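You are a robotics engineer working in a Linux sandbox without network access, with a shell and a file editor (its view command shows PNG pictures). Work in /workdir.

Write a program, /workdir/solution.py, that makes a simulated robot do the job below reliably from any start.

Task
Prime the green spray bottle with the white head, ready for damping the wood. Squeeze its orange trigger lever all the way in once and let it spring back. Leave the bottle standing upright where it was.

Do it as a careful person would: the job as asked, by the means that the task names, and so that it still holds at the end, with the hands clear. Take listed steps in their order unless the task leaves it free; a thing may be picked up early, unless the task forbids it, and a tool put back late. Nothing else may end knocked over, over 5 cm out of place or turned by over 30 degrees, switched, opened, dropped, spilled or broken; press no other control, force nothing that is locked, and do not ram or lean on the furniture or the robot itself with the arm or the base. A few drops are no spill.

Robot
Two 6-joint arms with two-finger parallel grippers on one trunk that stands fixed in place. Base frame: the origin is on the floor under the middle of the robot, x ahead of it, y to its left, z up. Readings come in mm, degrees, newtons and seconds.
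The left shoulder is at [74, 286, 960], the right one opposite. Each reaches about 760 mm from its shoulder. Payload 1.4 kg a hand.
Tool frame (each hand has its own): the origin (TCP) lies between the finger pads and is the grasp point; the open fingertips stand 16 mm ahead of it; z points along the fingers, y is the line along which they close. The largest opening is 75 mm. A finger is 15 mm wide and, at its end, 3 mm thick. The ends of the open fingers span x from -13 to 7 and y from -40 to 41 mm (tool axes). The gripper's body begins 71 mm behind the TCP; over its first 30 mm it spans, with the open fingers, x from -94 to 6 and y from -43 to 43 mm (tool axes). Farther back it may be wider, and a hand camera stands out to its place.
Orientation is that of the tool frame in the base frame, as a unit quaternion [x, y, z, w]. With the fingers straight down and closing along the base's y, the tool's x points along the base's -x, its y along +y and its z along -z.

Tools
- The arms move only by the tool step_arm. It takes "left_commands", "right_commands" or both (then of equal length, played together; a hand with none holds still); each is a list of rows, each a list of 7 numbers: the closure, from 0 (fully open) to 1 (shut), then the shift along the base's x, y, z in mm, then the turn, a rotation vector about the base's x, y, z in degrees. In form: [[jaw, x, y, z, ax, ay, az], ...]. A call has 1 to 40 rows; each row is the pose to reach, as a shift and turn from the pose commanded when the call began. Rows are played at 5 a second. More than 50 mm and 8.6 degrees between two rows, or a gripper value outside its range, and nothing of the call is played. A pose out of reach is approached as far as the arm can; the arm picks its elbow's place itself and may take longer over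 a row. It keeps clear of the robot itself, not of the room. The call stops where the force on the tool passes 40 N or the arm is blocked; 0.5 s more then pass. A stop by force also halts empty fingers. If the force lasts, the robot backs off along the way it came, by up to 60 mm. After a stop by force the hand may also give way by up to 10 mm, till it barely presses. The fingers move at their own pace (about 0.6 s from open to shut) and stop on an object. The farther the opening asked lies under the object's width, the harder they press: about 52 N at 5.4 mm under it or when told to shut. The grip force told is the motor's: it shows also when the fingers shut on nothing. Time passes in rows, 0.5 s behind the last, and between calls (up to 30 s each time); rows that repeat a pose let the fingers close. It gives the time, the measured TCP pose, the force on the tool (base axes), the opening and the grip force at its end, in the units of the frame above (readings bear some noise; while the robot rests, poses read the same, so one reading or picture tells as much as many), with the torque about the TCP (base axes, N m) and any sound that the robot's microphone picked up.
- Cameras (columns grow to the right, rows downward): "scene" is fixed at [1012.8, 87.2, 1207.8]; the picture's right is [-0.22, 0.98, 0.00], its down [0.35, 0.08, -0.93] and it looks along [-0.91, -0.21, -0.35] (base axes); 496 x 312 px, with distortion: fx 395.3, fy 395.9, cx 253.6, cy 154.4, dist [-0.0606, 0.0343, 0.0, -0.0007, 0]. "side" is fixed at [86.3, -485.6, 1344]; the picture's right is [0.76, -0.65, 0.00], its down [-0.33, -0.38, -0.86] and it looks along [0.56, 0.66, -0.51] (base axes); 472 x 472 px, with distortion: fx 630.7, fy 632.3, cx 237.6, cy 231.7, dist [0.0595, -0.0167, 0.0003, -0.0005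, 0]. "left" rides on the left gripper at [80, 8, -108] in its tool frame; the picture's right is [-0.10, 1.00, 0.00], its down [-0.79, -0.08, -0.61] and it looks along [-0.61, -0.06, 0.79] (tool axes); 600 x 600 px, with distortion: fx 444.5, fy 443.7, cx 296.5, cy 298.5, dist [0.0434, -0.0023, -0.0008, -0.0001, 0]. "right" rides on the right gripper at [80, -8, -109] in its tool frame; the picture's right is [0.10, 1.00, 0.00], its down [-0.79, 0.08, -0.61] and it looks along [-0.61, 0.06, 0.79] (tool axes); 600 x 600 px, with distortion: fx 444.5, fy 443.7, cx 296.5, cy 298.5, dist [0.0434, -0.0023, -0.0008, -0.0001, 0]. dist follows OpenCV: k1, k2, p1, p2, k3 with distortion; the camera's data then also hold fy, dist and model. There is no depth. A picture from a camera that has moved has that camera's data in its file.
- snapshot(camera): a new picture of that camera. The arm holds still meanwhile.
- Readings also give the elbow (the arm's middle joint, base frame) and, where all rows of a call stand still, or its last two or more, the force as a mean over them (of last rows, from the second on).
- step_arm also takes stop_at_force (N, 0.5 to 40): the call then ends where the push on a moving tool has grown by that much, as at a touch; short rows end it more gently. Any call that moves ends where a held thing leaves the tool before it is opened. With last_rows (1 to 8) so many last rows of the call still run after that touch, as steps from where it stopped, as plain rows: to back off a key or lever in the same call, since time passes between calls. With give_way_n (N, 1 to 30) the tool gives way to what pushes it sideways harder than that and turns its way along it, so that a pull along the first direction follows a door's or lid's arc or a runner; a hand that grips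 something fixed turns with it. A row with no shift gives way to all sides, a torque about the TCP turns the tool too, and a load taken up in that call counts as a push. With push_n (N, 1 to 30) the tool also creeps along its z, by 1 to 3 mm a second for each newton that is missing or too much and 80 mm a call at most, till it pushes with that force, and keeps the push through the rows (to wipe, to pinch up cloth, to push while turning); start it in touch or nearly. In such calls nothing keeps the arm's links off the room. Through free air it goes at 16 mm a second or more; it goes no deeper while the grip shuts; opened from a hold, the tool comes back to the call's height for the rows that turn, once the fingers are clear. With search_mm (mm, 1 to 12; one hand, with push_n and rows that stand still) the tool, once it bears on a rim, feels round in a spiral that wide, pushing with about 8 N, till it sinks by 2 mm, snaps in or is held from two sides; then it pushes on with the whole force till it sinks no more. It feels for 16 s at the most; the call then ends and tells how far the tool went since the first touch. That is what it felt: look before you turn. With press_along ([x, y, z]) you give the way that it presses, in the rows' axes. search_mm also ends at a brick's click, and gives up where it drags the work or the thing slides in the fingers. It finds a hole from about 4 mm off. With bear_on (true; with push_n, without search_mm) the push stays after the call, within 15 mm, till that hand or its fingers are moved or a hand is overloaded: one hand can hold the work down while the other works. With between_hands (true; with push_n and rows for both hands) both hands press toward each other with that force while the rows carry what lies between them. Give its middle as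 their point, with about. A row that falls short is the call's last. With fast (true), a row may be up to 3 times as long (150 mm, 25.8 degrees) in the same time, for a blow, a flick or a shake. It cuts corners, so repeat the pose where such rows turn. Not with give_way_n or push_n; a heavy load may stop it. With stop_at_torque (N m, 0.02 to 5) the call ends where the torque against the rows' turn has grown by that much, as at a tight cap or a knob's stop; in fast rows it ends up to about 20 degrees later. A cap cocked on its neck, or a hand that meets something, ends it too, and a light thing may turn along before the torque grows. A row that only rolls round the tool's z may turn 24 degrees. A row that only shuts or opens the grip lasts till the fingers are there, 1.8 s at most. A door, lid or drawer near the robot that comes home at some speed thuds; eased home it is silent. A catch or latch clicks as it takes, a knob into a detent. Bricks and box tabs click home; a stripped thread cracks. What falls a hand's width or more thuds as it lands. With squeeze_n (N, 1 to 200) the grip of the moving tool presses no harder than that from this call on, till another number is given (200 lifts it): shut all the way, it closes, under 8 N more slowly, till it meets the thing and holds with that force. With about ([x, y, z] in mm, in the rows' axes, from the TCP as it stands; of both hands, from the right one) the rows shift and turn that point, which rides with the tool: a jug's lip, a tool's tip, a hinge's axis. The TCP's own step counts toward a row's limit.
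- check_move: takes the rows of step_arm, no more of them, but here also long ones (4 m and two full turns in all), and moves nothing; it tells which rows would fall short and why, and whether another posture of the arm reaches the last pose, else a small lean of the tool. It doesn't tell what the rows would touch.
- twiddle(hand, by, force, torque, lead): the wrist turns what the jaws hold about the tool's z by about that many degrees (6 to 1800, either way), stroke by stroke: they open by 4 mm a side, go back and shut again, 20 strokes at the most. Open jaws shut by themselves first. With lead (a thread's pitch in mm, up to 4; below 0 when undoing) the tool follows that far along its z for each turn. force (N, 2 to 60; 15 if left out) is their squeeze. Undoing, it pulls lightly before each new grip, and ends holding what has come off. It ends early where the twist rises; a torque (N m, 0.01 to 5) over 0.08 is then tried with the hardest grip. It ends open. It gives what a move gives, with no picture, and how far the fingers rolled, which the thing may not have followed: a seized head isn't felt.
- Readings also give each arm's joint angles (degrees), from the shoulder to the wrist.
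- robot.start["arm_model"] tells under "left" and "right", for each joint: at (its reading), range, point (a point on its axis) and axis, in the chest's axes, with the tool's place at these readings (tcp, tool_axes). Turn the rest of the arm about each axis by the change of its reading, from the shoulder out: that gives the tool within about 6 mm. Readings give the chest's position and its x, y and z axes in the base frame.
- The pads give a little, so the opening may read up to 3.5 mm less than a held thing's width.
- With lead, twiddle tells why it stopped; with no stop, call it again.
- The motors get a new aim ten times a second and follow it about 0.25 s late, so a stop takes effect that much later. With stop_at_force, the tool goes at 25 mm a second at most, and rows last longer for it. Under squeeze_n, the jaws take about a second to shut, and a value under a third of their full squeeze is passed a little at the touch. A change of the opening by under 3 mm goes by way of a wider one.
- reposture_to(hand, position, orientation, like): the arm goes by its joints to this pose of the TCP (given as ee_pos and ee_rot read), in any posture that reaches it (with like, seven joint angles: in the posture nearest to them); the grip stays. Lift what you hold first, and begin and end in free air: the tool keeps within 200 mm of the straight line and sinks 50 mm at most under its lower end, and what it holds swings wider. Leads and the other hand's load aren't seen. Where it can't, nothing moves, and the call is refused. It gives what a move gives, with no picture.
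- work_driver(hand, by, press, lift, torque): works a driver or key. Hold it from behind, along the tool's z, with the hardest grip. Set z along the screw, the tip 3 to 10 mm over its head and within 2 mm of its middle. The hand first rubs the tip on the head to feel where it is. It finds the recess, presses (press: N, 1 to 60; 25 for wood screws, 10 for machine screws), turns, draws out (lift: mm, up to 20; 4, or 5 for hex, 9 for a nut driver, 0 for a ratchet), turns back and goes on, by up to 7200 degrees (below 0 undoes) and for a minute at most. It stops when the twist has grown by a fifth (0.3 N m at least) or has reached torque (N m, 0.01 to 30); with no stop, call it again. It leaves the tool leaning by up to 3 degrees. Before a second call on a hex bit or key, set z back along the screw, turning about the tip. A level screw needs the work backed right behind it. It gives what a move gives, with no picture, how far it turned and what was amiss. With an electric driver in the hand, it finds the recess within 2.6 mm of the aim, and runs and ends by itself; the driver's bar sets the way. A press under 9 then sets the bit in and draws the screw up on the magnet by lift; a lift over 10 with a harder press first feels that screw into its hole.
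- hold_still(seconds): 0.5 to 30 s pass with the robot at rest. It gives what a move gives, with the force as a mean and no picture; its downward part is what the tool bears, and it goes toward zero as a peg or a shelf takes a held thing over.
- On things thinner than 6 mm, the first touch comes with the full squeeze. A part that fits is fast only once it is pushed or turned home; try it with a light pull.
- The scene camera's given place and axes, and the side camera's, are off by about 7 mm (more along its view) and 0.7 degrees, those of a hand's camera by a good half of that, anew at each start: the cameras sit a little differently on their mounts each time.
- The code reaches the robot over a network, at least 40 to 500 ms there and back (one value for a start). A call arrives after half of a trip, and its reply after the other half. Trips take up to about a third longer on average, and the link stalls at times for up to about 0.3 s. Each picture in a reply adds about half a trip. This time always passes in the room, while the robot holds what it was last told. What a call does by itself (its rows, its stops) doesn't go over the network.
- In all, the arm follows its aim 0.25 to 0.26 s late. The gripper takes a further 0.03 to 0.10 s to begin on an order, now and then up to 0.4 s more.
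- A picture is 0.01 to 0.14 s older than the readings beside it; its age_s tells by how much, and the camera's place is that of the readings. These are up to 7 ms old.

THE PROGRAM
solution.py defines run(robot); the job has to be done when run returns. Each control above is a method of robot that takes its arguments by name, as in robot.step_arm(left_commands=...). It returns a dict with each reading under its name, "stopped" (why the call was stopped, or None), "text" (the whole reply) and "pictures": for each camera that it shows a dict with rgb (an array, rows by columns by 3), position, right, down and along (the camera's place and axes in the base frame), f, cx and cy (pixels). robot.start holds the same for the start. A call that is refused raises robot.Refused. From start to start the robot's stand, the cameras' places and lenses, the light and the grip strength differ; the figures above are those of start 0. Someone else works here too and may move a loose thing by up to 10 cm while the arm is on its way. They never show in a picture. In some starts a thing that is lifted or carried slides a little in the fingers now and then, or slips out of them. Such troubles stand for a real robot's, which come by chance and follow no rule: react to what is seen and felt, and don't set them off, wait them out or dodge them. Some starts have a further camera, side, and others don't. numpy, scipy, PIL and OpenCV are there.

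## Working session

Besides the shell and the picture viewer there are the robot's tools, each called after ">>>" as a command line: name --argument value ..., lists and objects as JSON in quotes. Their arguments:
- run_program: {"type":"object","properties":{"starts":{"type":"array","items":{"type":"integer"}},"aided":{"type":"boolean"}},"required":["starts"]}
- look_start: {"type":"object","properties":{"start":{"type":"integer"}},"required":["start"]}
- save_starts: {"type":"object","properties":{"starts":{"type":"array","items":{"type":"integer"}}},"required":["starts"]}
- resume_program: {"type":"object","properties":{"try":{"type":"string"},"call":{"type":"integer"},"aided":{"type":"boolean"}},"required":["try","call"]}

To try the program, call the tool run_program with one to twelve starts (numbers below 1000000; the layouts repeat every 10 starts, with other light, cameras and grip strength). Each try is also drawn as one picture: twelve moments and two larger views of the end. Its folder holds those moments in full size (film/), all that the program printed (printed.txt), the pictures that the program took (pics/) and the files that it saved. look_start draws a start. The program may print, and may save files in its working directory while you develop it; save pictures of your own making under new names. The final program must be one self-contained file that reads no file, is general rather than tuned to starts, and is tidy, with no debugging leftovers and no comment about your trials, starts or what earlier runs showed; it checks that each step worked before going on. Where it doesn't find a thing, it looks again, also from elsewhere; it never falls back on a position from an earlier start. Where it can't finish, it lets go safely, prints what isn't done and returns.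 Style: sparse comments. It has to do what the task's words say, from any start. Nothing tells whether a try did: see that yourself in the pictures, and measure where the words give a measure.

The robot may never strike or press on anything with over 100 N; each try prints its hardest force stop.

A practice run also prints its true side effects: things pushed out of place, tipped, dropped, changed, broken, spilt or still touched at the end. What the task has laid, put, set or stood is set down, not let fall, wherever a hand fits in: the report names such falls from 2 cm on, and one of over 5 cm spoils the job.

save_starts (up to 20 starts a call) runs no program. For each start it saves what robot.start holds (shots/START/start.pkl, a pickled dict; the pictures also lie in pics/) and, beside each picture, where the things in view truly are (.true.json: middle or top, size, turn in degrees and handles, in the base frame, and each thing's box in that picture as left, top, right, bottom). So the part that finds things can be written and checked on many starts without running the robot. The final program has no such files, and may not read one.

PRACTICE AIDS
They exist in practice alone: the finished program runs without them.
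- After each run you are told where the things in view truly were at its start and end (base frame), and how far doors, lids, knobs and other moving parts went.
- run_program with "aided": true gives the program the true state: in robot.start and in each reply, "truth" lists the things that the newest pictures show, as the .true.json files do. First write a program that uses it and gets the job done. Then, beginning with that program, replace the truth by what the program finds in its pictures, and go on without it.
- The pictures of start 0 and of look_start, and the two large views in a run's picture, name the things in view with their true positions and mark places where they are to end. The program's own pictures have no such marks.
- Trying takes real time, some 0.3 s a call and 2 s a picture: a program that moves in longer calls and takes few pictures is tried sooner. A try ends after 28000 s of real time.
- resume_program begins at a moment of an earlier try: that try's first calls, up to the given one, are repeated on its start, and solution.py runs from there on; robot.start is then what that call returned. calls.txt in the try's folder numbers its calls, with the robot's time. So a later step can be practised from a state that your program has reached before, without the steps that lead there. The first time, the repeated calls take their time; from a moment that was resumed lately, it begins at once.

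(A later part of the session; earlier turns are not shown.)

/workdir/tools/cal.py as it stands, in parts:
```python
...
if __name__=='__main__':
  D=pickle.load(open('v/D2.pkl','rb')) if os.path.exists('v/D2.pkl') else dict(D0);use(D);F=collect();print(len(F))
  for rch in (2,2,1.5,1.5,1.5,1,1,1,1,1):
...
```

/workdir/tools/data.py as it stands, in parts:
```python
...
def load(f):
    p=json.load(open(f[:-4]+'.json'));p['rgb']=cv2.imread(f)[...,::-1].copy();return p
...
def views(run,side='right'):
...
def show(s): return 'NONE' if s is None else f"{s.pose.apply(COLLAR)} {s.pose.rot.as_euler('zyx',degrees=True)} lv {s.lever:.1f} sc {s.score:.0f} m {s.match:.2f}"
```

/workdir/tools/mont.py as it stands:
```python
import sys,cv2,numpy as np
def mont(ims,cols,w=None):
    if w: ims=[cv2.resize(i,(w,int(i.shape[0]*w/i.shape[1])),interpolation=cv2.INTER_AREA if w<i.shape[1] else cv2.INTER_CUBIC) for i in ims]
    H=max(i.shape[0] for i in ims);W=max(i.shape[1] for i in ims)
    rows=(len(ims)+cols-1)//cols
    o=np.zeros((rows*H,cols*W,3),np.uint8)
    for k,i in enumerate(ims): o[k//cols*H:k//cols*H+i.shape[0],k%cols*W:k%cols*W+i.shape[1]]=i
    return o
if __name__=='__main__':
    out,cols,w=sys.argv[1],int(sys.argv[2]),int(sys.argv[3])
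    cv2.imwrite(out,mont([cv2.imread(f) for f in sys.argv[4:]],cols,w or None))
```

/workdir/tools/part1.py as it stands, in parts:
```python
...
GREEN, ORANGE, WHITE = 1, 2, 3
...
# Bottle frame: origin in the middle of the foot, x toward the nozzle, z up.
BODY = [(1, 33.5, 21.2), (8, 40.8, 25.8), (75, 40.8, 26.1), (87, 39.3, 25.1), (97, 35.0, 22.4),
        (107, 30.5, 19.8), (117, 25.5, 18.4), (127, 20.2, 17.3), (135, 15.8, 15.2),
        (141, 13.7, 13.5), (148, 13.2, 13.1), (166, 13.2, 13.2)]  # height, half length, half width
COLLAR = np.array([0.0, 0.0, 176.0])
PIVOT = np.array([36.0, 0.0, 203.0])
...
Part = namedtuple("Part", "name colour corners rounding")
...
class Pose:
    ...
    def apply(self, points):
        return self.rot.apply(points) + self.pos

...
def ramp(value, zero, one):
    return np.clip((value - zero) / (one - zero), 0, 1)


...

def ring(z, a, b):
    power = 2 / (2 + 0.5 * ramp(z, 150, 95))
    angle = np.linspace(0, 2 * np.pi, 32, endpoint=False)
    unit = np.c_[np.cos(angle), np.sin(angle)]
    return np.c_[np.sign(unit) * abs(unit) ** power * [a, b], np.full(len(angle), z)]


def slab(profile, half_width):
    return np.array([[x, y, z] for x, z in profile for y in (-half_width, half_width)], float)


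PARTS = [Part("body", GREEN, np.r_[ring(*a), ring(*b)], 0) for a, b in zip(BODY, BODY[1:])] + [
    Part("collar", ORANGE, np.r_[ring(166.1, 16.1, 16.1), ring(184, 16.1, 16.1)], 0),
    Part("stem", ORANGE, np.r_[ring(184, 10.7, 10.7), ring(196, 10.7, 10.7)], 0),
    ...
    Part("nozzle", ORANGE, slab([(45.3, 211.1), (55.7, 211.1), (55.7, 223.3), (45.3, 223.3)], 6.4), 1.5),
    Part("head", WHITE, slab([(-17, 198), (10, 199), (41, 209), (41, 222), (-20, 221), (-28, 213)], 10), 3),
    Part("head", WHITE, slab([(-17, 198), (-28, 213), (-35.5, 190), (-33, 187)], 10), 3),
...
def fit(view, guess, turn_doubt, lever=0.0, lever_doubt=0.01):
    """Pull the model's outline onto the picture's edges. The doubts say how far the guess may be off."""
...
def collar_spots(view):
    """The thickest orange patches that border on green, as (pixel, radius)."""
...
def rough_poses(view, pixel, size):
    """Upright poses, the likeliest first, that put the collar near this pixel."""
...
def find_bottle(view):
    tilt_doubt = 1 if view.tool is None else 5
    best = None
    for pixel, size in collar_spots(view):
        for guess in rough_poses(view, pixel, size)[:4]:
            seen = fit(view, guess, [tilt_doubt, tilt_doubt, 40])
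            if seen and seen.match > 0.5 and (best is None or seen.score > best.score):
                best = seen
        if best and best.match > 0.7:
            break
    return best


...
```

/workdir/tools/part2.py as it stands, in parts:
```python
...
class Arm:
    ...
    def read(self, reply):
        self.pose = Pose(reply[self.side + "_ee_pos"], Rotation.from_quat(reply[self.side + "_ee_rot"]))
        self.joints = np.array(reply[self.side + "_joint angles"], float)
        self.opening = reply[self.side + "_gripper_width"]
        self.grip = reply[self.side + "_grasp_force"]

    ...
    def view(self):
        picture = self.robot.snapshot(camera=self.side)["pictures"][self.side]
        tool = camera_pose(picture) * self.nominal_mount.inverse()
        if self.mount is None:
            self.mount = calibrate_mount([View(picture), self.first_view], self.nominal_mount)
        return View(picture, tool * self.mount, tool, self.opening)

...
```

View /workdir/v/a.png

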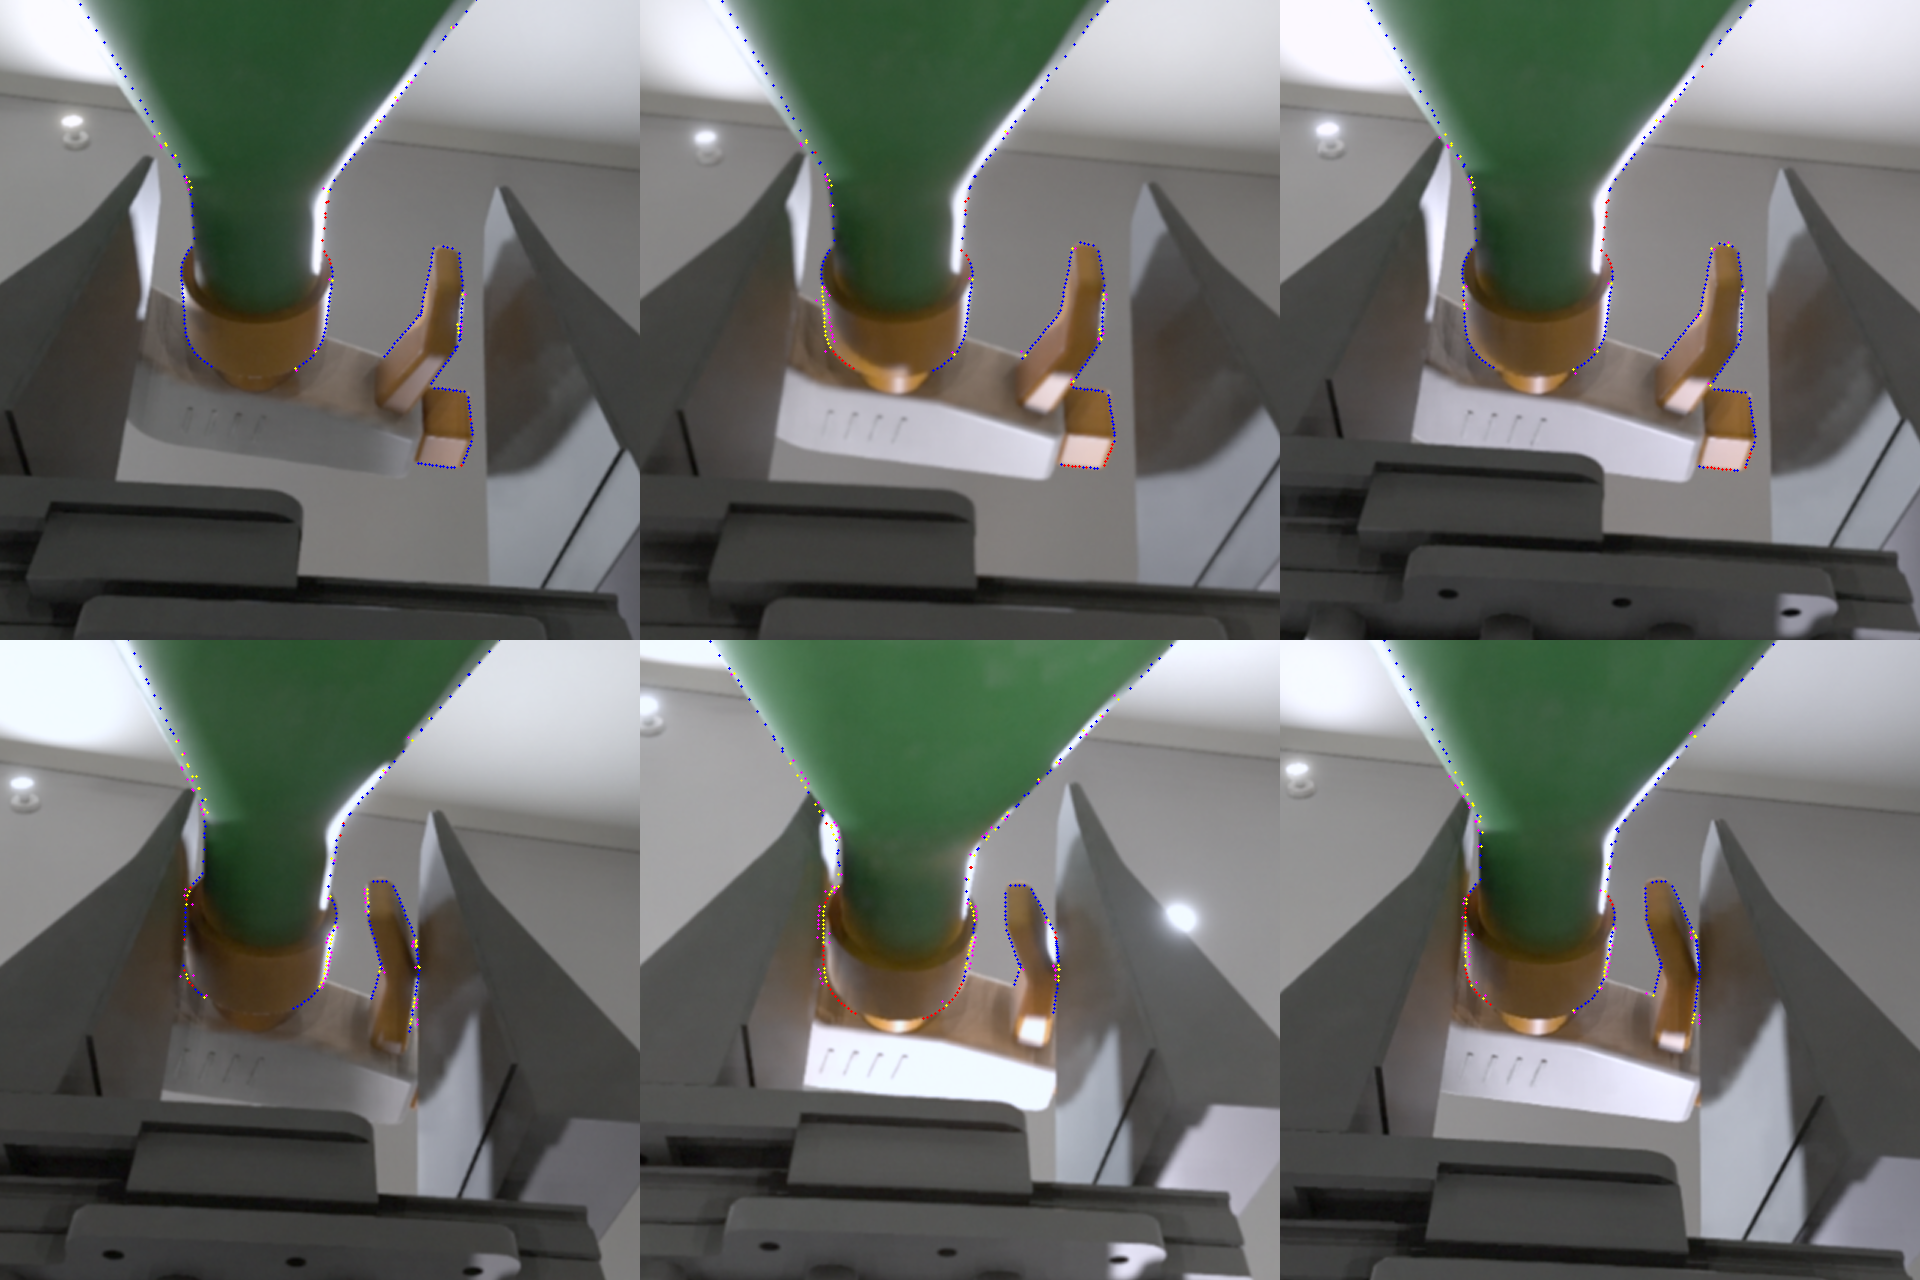

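```bash
cd /workdir && python - <<'E'
import pickle,numpy as np
D=pickle.load(open('v/D2.pkl','rb'));s=open('tools/part1.py').read()
a=s.index('BODY = [');b=s.index('COLLAR =')
s=s[:a]+'''BODY = [  # height, half length, half width, superellipse exponent
    (1, 33.6, 20.9, 2.45), (8, 40.9, 26.6, 2.45), (75, 40.5, 27.1, 2.45), (87, 38.7, 25.9, 2.4),
    (97, 34.9, 22.6, 2.25), (107, 29.9, 21.3, 2.1), (117, 24.8, 19.4, 2.15), (125, 20.6, 17.3, 2.25),
    (131, 17.5, 16.7, 2.3), (136, 15.1, 16.2, 2.25), (141, 13.7, 14.0, 2.15), (148, 13.4, 13.7, 2),
    (166, 13.3, 13.3, 2)]
'''+s[b:]
s=s.replace('''def ring(z, a, b):
    power = 2 / (2 + 0.5 * ramp(z, 150, 95))
''','''def ring(z, a, b, exponent=2):
''').replace("abs(unit) ** power","abs(unit) ** (2 / exponent)")
a=s.index('    Part("collar"');b=s.index('    Part("head"')
s=s[:a]+'''    Part("collar", ORANGE, np.r_[ring(166.1, 16.4, 16.4), ring(183.2, 16.4, 16.4)], 0),
    Part("stem", ORANGE, np.r_[ring(183.2, 10.7, 10.7), ring(196, 10.7, 10.7)], 0),
    Part("lever", ORANGE, slab([(32.1, 201), (39.4, 202.5), (45.6, 176.2), (39.7, 179.5)], 5.5), 1),
    Part("lever", ORANGE, slab([(39.7, 179.5), (45.6, 176.2), (42.4, 159.4), (38.7, 158.9)], 5.5), 1),
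    Part("nozzle", ORANGE, slab([(43, 209.6), (56.5, 209.6), (56.5, 221.9), (43, 221.9)], 6.8), 1),
'''+s[b:]
s=s.replace("tilt_doubt = 1 if view.tool is None else 5","tilt_doubt = 1 if view.tool is None else 4")
open('tools/part1.py','w').write(s)
E
cat > tools/t_near.py <<'E'
from data import *
import time
for run in sys.argv[1:]:
    print(run);last=None
    for v in views(run):
        t=time.time()
        if v.opening<70:
            b=fit(v,last.pose,[1,1,1],12,15);print('   pressed',show(b));continue
        a=find_bottle(v);b=last and fit(v,last.pose,[2,2,2]);print(show(a),'|',show(b),round(time.time()-t,1))
        last=max([s for s in(a,b) if s],key=lambda s:s.score)
E
export OMP_NUM_THREADS=1 OPENBLAS_NUM_THREADS=1; python tools/t_near.py runs/008_start[0-2] > v/o1.txt & python tools/t_near.py runs/008_start[3-5] > v/o2.txt; wait; cat v/o1.txt v/o2.txt
```

```text
runs/008_start0
[ 575.4 -108.5  956.2] [88.7  1.3 -1. ] lv -0.0 sc 140 m 0.62 | NONE 1.6
[ 575.9 -107.7  956.1] [91.2  2.3 -0.8] lv -0.0 sc 178 m 0.69 | [ 575.4 -107.7  956.2] [89.7  1.9 -0.8] lv -0.0 sc 169 m 0.69 1.8
[ 579.5 -104.3  953.5] [89.9 -0.8  0.6] lv -0.0 sc 169 m 0.77 | [ 579.1 -104.4  952.8] [91.3  0.4  0.6] lv 0.0 sc 162 m 0.76 1.7
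[ 580.3 -101.6  955.1] [88.   0.6  0.4] lv -0.0 sc 159 m 0.52 | [ 580.5 -101.7  955.2] [88.5  0.7  0.4] lv 0.0 sc 182 m 0.62 1.9
NONE | [ 580.2 -101.1  955.7] [88.7  1.8  0.5] lv 0.0 sc 212 m 0.71 2.2
[ 579.3 -101.8  957.3] [88.5  1.7  0.6] lv -0.0 sc 204 m 0.62 | [ 579.3 -101.9  957.3] [88.6  1.8  0.6] lv -0.0 sc 209 m 0.65 2.3
[ 579.4 -102.   957.1] [88.4  1.5  0.8] lv -0.0 sc 208 m 0.66 | [ 579.4 -102.   957.1] [88.4  1.5  0.8] lv -0.0 sc 212 m 0.69 1.8
[ 579.3 -102.   957.1] [88.5  1.6  0.7] lv -0.0 sc 210 m 0.74 | [ 579.2 -102.   957.1] [88.4  1.6  0.8] lv -0.0 sc 212 m 0.75 2.1
[ 579.  -100.9  956.9] [88.7  1.8  0.8] lv -0.0 sc 208 m 0.74 | [ 579.  -100.9  956.9] [88.7  1.7  0.8] lv -0.0 sc 212 m 0.76 2.0
[578.4 -99.9 957. ] [88.7  1.9  0.7] lv -0.0 sc 213 m 0.74 | [578.5 -99.9 957. ] [88.8  1.9  0.7] lv -0.0 sc 215 m 0.75 2.2
   pressed [579.7 -98.3 958. ] [88.9  2.1  1. ] lv 20.3 sc 143 m 0.71
   pressed [579.2 -98.3 957.5] [88.7  2.1  1. ] lv 20.7 sc 146 m 0.72
[578.4 -97.4 957. ] [89.7  2.2  0.6] lv -0.0 sc 216 m 0.79 | [578.3 -97.4 957. ] [89.6  2.1  0.6] lv -0.0 sc 216 m 0.79 2.1
[578.  -97.6 953.7] [88.9 -2.1  0.1] lv -0.0 sc 144 m 0.71 | [577.4 -97.7 953.1] [90.1 -0.2  0.3] lv 0.0 sc 140 m 0.65 1.7
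runs/008_start1
[663.5 -51.3 973.9] [91.6  0.4  2.9] lv -0.0 sc 180 m 0.76 | NONE 1.7
[666.3 -54.3 973.9] [93.7  0.8  2.9] lv -0.0 sc 176 m 0.65 | [665.6 -54.3 973.7] [92.1 -0.2  3. ] lv -0.0 sc 182 m 0.67 1.9
[664.1 -53.6 974.5] [89.4 -1.5  3.1] lv -0.0 sc 173 m 0.68 | [666.4 -53.3 973.7] [91.8 -2.7  3.8] lv 0.0 sc 138 m 0.68 4.1
[664.2 -53.7 974. ] [88.5 -3.2  3.7] lv -0.0 sc 171 m 0.73 | [664.3 -53.7 974. ] [88.8 -3.   3.7] lv 0.0 sc 153 m 0.67 2.3
NONE | [665.  -53.6 974.6] [89.  -2.6  3.6] lv 0.0 sc 152 m 0.71 1.6
NONE | [665.3 -53.4 974. ] [89.4 -1.8  3.5] lv -0.0 sc 160 m 0.74 1.8
   pressed [664.3 -50.8 974.5] [89.4 -2.   4. ] lv 20.7 sc 121 m 0.70
   pressed [664.3 -51.  974.6] [89.4 -2.   4. ] lv 20.6 sc 130 m 0.73
[664.8 -48.5 975.3] [91.4  0.1  2.9] lv 0.0 sc 170 m 0.74 | [664.2 -48.4 974.7] [90.1 -1.4  3.5] lv -0.0 sc 160 m 0.74 2.0
[661.9 -46.2 974.9] [90.8 -1.   3.1] lv -0.0 sc 156 m 0.66 | [664.2 -46.  974.4] [92.2 -2.7  3.9] lv -0.0 sc 116 m 0.61 2.4
runs/008_start2
[575.2 -54.5 962.9] [90.5 -0.8 -3.6] lv 0.0 sc 143 m 0.59 | NONE 1.5
NONE | [577.7 -50.2 960.8] [89.2  2.  -3.6] lv -0.0 sc 183 m 0.74 2.4
NONE | [577.1 -49.6 961.5] [88.3  0.3 -2.7] lv 0.0 sc 183 m 0.70 3.2
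NONE | [577.6 -48.4 963. ] [87.7  1.1 -2.5] lv 0.0 sc 164 m 0.74 1.8
NONE | [578.  -47.7 963.8] [88.   1.9 -2.6] lv -0.0 sc 197 m 0.71 3.4
NONE | [578.2 -47.4 965.5] [88.5  2.  -2.6] lv -0.0 sc 190 m 0.69 3.5
[576.5 -46.8 965.2] [88.3  1.5 -2.4] lv -0.0 sc 193 m 0.69 | [576.5 -46.8 965.2] [88.4  1.6 -2.4] lv -0.0 sc 192 m 0.69 2.6
   pressed [577.3 -45.2 965.9] [88.2  1.5 -1.9] lv 20.6 sc 170 m 0.74
   pressed [576.8 -45.  965.3] [88.1  1.6 -2. ] lv 21.0 sc 154 m 0.72
[576.4 -43.6 964.9] [88.3  1.6 -2.4] lv 0.0 sc 192 m 0.76 | [576.4 -43.6 964.9] [88.4  1.6 -2.4] lv 0.0 sc 194 m 0.76 2.1
[575.5 -47.2 961.3] [89.3 -1.6 -2.8] lv -0.0 sc 164 m 0.70 | [574.2 -47.2 961.8] [88.7  0.9 -3.1] lv -0.0 sc 170 m 0.68 2.0
runs/008_start3
[561.  -96.6 978.1] [92.   0.1 -0.3] lv -0.0 sc 170 m 0.71 | NONE 1.6
[562.7 -99.6 975.7] [93.9 -3.8  0.5] lv -0.0 sc 169 m 0.78 | [562.3 -99.6 975.5] [93.4 -2.9  0.6] lv -0.0 sc 154 m 0.69 2.0
[ 561.3 -100.2  977.8] [90.8 -0.2 -0.4] lv 0.0 sc 179 m 0.74 | [563.7 -99.6 978.2] [91.4 -2.1  0.6] lv 0.0 sc 144 m 0.70 2.0
[560.7 -97.4 977.5] [89.3 -4.2  0.6] lv -0.0 sc 220 m 0.89 | [561.5 -97.4 977.5] [90.8 -3.1  0.6] lv 0.0 sc 158 m 0.65 1.8
NONE | [ 560.9 -100.4  976.7] [88.4 -3.   0.3] lv 0.0 sc 186 m 0.59 2.0
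[ 561.1 -100.1  977.3] [89.  -2.2  0.3] lv 0.0 sc 171 m 0.58 | [ 561.  -100.1  977.4] [88.7 -2.4  0.3] lv 0.0 sc 190 m 0.67 1.9
NONE | [ 561.1 -100.2  976.6] [88.8 -2.5  0.2] lv -0.0 sc 203 m 0.70 2.0
NONE | [ 561.6 -100.   977.6] [89.2 -2.2  0.3] lv -0.0 sc 213 m 0.73 3.5
   pressed [561.2 -97.6 977.3] [89.1 -2.3  0.9] lv 20.8 sc 156 m 0.78
   pressed [561.4 -97.4 977.4] [89.1 -2.1  0.9] lv 21.0 sc 140 m 0.74
NONE | [561.1 -97.4 977.3] [89.6 -2.2  0.4] lv -0.0 sc 209 m 0.78 2.2
[561.7 -96.7 976.7] [93.3 -3.5  0.5] lv -0.0 sc 134 m 0.73 | [560.7 -96.7 977. ] [90.7 -4.1  0.6] lv 0.0 sc 133 m 0.64 1.6
runs/008_start4
[674.4 -48.2 960. ] [91.5  2.9 -2.4] lv -0.0 sc 184 m 0.82 | NONE 1.6
[677.2 -50.9 962.5] [92.8  3.  -2.3] lv -0.0 sc 200 m 0.80 | [677.2 -50.8 962.6] [92.2  3.  -2.3] lv -0.0 sc 190 m 0.77 2.0
NONE | [676.3 -50.7 963.9] [91.6  3.2 -2.1] lv 0.0 sc 188 m 0.74 3.4
[677.  -50.9 965.9] [89.3  0.9 -1.4] lv 0.0 sc 182 m 0.74 | [677.5 -50.9 965.9] [90.3  1.4 -1.4] lv 0.0 sc 160 m 0.68 2.3
[677.6 -51.  967.4] [89.6  1.4 -1.5] lv 0.0 sc 187 m 0.78 | [677.7 -51.  967.6] [89.5  1.3 -1.5] lv -0.0 sc 175 m 0.72 1.9
[678.  -51.3 968.7] [90.8  3.2 -2.1] lv -0.0 sc 165 m 0.72 | [677.7 -51.3 968.4] [90.1  2.1 -1.7] lv -0.0 sc 168 m 0.73 2.0
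   pressed [676.7 -48.5 967.7] [89.7  3.  -1.3] lv 19.7 sc 78 m 0.48
   pressed [678.3 -50.2 968.2] [89.7  3.4 -0.5] lv 19.6 sc 65 m 0.39
[677.4 -47.5 968.1] [90.1  3.3 -2.1] lv 0.0 sc 156 m 0.71 | [677.3 -47.5 968.1] [90.   3.3 -2. ] lv 0.0 sc 153 m 0.70 2.0
[674.7 -44.7 962.6] [90.3  2.5 -2.2] lv -0.0 sc 178 m 0.75 | [675.2 -44.7 962.8] [90.5  2.8 -2.2] lv -0.0 sc 180 m 0.76 1.6
runs/008_start5
[553.1 -41.9 983.4] [92.6  0.3  6.8] lv -0.0 sc 199 m 0.84 | NONE 1.3
[553.7 -47.1 986.9] [94.1 -0.3  6.5] lv -0.0 sc 184 m 0.67 | [553.1 -47.1 986.7] [93.4 -0.5  6.5] lv -0.0 sc 180 m 0.67 1.5
[552.2 -48.9 988.1] [92.5 -1.5  6.1] lv 0.0 sc 182 m 0.62 | [553.3 -48.7 986.9] [93.8 -3.8  7.2] lv 0.0 sc 150 m 0.69 3.1
[552.2 -50.1 987.5] [92.7 -1.5  6. ] lv 0.0 sc 144 m 0.55 | [552.4 -50.  987. ] [91.7 -4.4  7. ] lv 0.0 sc 177 m 0.71 3.7
NONE | [552.2 -50.5 987.2] [91.2 -4.2  6.9] lv 0.0 sc 182 m 0.72 2.9
[553.  -51.6 987.4] [92.7 -1.5  5.9] lv 0.0 sc 195 m 0.76 | [552.6 -51.5 987. ] [91.5 -3.5  6.7] lv 0.0 sc 199 m 0.74 1.8
[552.9 -52.  988.2] [92.7 -1.5  5.9] lv 0.0 sc 184 m 0.67 | [552.7 -51.9 987.9] [91.6 -3.3  6.7] lv 0.0 sc 204 m 0.73 2.7
NONE | [553.3 -51.1 987.4] [91.5 -3.7  6.9] lv 0.0 sc 206 m 0.73 2.7
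[551.5 -49.1 987.5] [93.3 -1.4  5.7] lv 0.0 sc 139 m 0.68 | [551.2 -49.  987.2] [92.2 -3.5  6.5] lv 0.0 sc 172 m 0.74 2.1
[550.9 -49.3 987.6] [93.1 -1.8  5.8] lv -0.0 sc 170 m 0.70 | [550.7 -49.2 987.2] [92.2 -3.5  6.6] lv -0.0 sc 191 m 0.80 2.0
   pressed [550.4 -47.9 987.7] [92.3 -3.6  6.9] lv 20.5 sc 148 m 0.74
   pressed [550.4 -48.  987.8] [92.2 -3.5  6.8] lv 20.6 sc 138 m 0.72
[550.5 -48.1 987.3] [93.1 -1.7  5.8] lv -0.0 sc 180 m 0.72 | [550.3 -48.1 987. ] [92.3 -3.2  6.5] lv -0.0 sc 188 m 0.70 2.0
NONE | [549.  -43.7 988.7] [92.6 -4.9  7.6] lv 0.0 sc 159 m 0.79 3.8
```

```bash
cd /workdir && cat > tools/t_none.py <<'E'
from data import *
ims=[]
for run,i in (('runs/008_start2',1),('runs/008_start2',2),('runs/008_start2',4),('runs/008_start1',4),('runs/008_start4',2),('runs/008_start5',13)):
    v=views(run)[i];im=np.clip(v.image[...,::-1],0,255).astype(np.uint8).copy();im[v.orange>.6]=(0,0,255);im[v.green>.6]=(255,120,0);print(run,i)
    for px,sz in collar_spots(v):
        cv2.circle(im,tuple(int(t) for t in px),int(sz),(0,255,255),1)
        for g in rough_poses(v,px,sz)[:4]:
            print('  ',px,round(sz,1),g.apply(COLLAR),g.rot.as_euler('zyx',degrees=True)[0].round(),show(fit(v,g,[4,4,40])))
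        break
    ims.append(im)
cv2.imwrite('v/a.png',mont(ims,3))
E
export OMP_NUM_THREADS=1 OPENBLAS_NUM_THREADS=1; python tools/t_none.py
```

```text
runs/008_start2 1
   [270. 242.] 12.2 [612.9 -51.3 982. ] 100.0 [616.3 -50.5 981.7] [93.6  3.3 -1.7] lv 0.0 sc 28 m 0.25
   [270. 242.] 12.2 [612.9 -51.3 982. ] -80.0 [584.4 -50.3 964.9] [-109.    -2.3   -2.4] lv 0.0 sc 39 m 0.00
   [270. 242.] 12.2 [ 671.3  -54.6 1021.4] 20.0 [ 661.6  -54.3 1014.1] [25.   0.  -0.5] lv 0.0 sc 20 m 0.36
   [270. 242.] 12.2 [594.8 -50.6 972.1] 40.0 [586.1 -50.9 966. ] [44.6  5.2 -0.2] lv -0.0 sc 9 m 0.00
runs/008_start2 2
   [249. 249.] 15.2 [ 719.5  -63.7 1080.1] -20.0 [ 680.8  -58.4 1055.9] [-18.4  -0.9  -2.2] lv 0.0 sc -48 m 0.00
   [249. 249.] 15.2 [ 719.5  -63.7 1080.1] 20.0 [ 717.6  -62.4 1077. ] [20.  -1.5 -0.4] lv -0.0 sc -47 m 0.15
   [249. 249.] 15.2 [ 719.5  -63.7 1080.1] -40.0 [ 687.   -59.  1059.1] [-40.1  -1.8  -1.3] lv -0.0 sc -40 m 0.19
   [249. 249.] 15.2 [ 630.9  -55.6 1005.8] 0.0 [618.9 -53.4 994.9] [16.4  4.5 -0.7] lv 0.0 sc 24 m 0.38
runs/008_start2 4
   [236. 325.] 16.8 [ 700.6  -63.9 1109.8] -20.0 [ 670.4  -56.8 1076.6] [-27.2   1.3  -2.8] lv 0.0 sc -58 m 0.00
   [236. 325.] 16.8 [ 707.3  -81.6 1102.1] 80.0 [ 698.7  -78.8 1090.3] [84.2 -0.7  0.5] lv 0.0 sc -54 m 0.13
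   [236. 325.] 16.8 [ 723.6  -84.6 1122.2] -100.0 [ 703.5  -79.1 1097.5] [-108.4    0.3    0.5] lv 0.0 sc -62 m 0.00
   [236. 325.] 16.8 [ 653.   -57.5 1062.6] -40.0 [ 652.3  -54.3 1060.6] [-46.5  -0.4  -1.8] lv -0.0 sc -38 m 0.18
runs/008_start1 4
   [236. 324.] 20.8 [ 744.   -85.3 1080.2] 60.0 [ 747.3  -84.7 1083.4] [57.2 -1.6  2.5] lv -0.0 sc -86 m 0.04
   [236. 324.] 20.8 [673.8 -56.9 993. ] -40.0 [664.1 -53.7 984.5] [-24.3   1.3   0.9] lv -0.0 sc 4 m 0.00
   [236. 324.] 20.8 [ 681.9  -58.4 1003.2] -100.0 [663.4 -53.9 982.5] [-127.4   -6.3    3. ] lv 0.0 sc 6 m 0.00
   [236. 324.] 20.8 [ 680.7  -58.3 1004.5] -20.0 [666.  -54.5 986.8] [-5.4  1.4  3.5] lv 0.0 sc 8 m 0.00
runs/008_start4 2
   [237. 276.] 16.0 [ 808.5  -53.8 1065.2] 0.0 [ 785.7  -51.7 1048.7] [-12.4  -2.4  -1.7] lv 0.0 sc -20 m 0.00
   [237. 276.] 16.0 [689.8 -51.5 982.1] -20.0 [687.9 -49.9 974.9] [-24.9   4.5  -1.6] lv 0.0 sc -18 m 0.14
   [237. 276.] 16.0 [ 716.5  -53.5 1004.8] 20.0 [707.  -53.  997.3] [22.3 -3.   1.8] lv 0.0 sc -3 m 0.22
   [237. 276.] 16.0 [679.7 -51.8 969. ] -120.0 [676.2 -50.6 964.1] [-99.3  -2.5  -0.8] lv -0.0 sc 84 m 0.00
runs/008_start5 13
   [268. 212.] 13.2 [ 763.1  -74.9 1125.2] 0.0 [ 769.9  -72.7 1126.7] [-0.7 -1.1  0.8] lv 0.0 sc -44 m 0.00
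   [268. 212.] 13.2 [ 751.9  -58.5 1138.1] -40.0 [ 758.5  -58.7 1141.5] [-36.1   1.8   0.5] lv -0.0 sc -63 m 0.12
   [268. 212.] 13.2 [ 739.9  -71.8 1102.4] -20.0 [ 713.6  -66.8 1089.5] [-9.   0.7 -0.7] lv 0.0 sc -17 m 0.00
   [268. 212.] 13.2 [ 724.1  -77.6 1119.6] 20.0 [ 725.7  -70.9 1120. ] [ 7.6  0.2 -1.1] lv -0.0 sc -49 m 0.19
```

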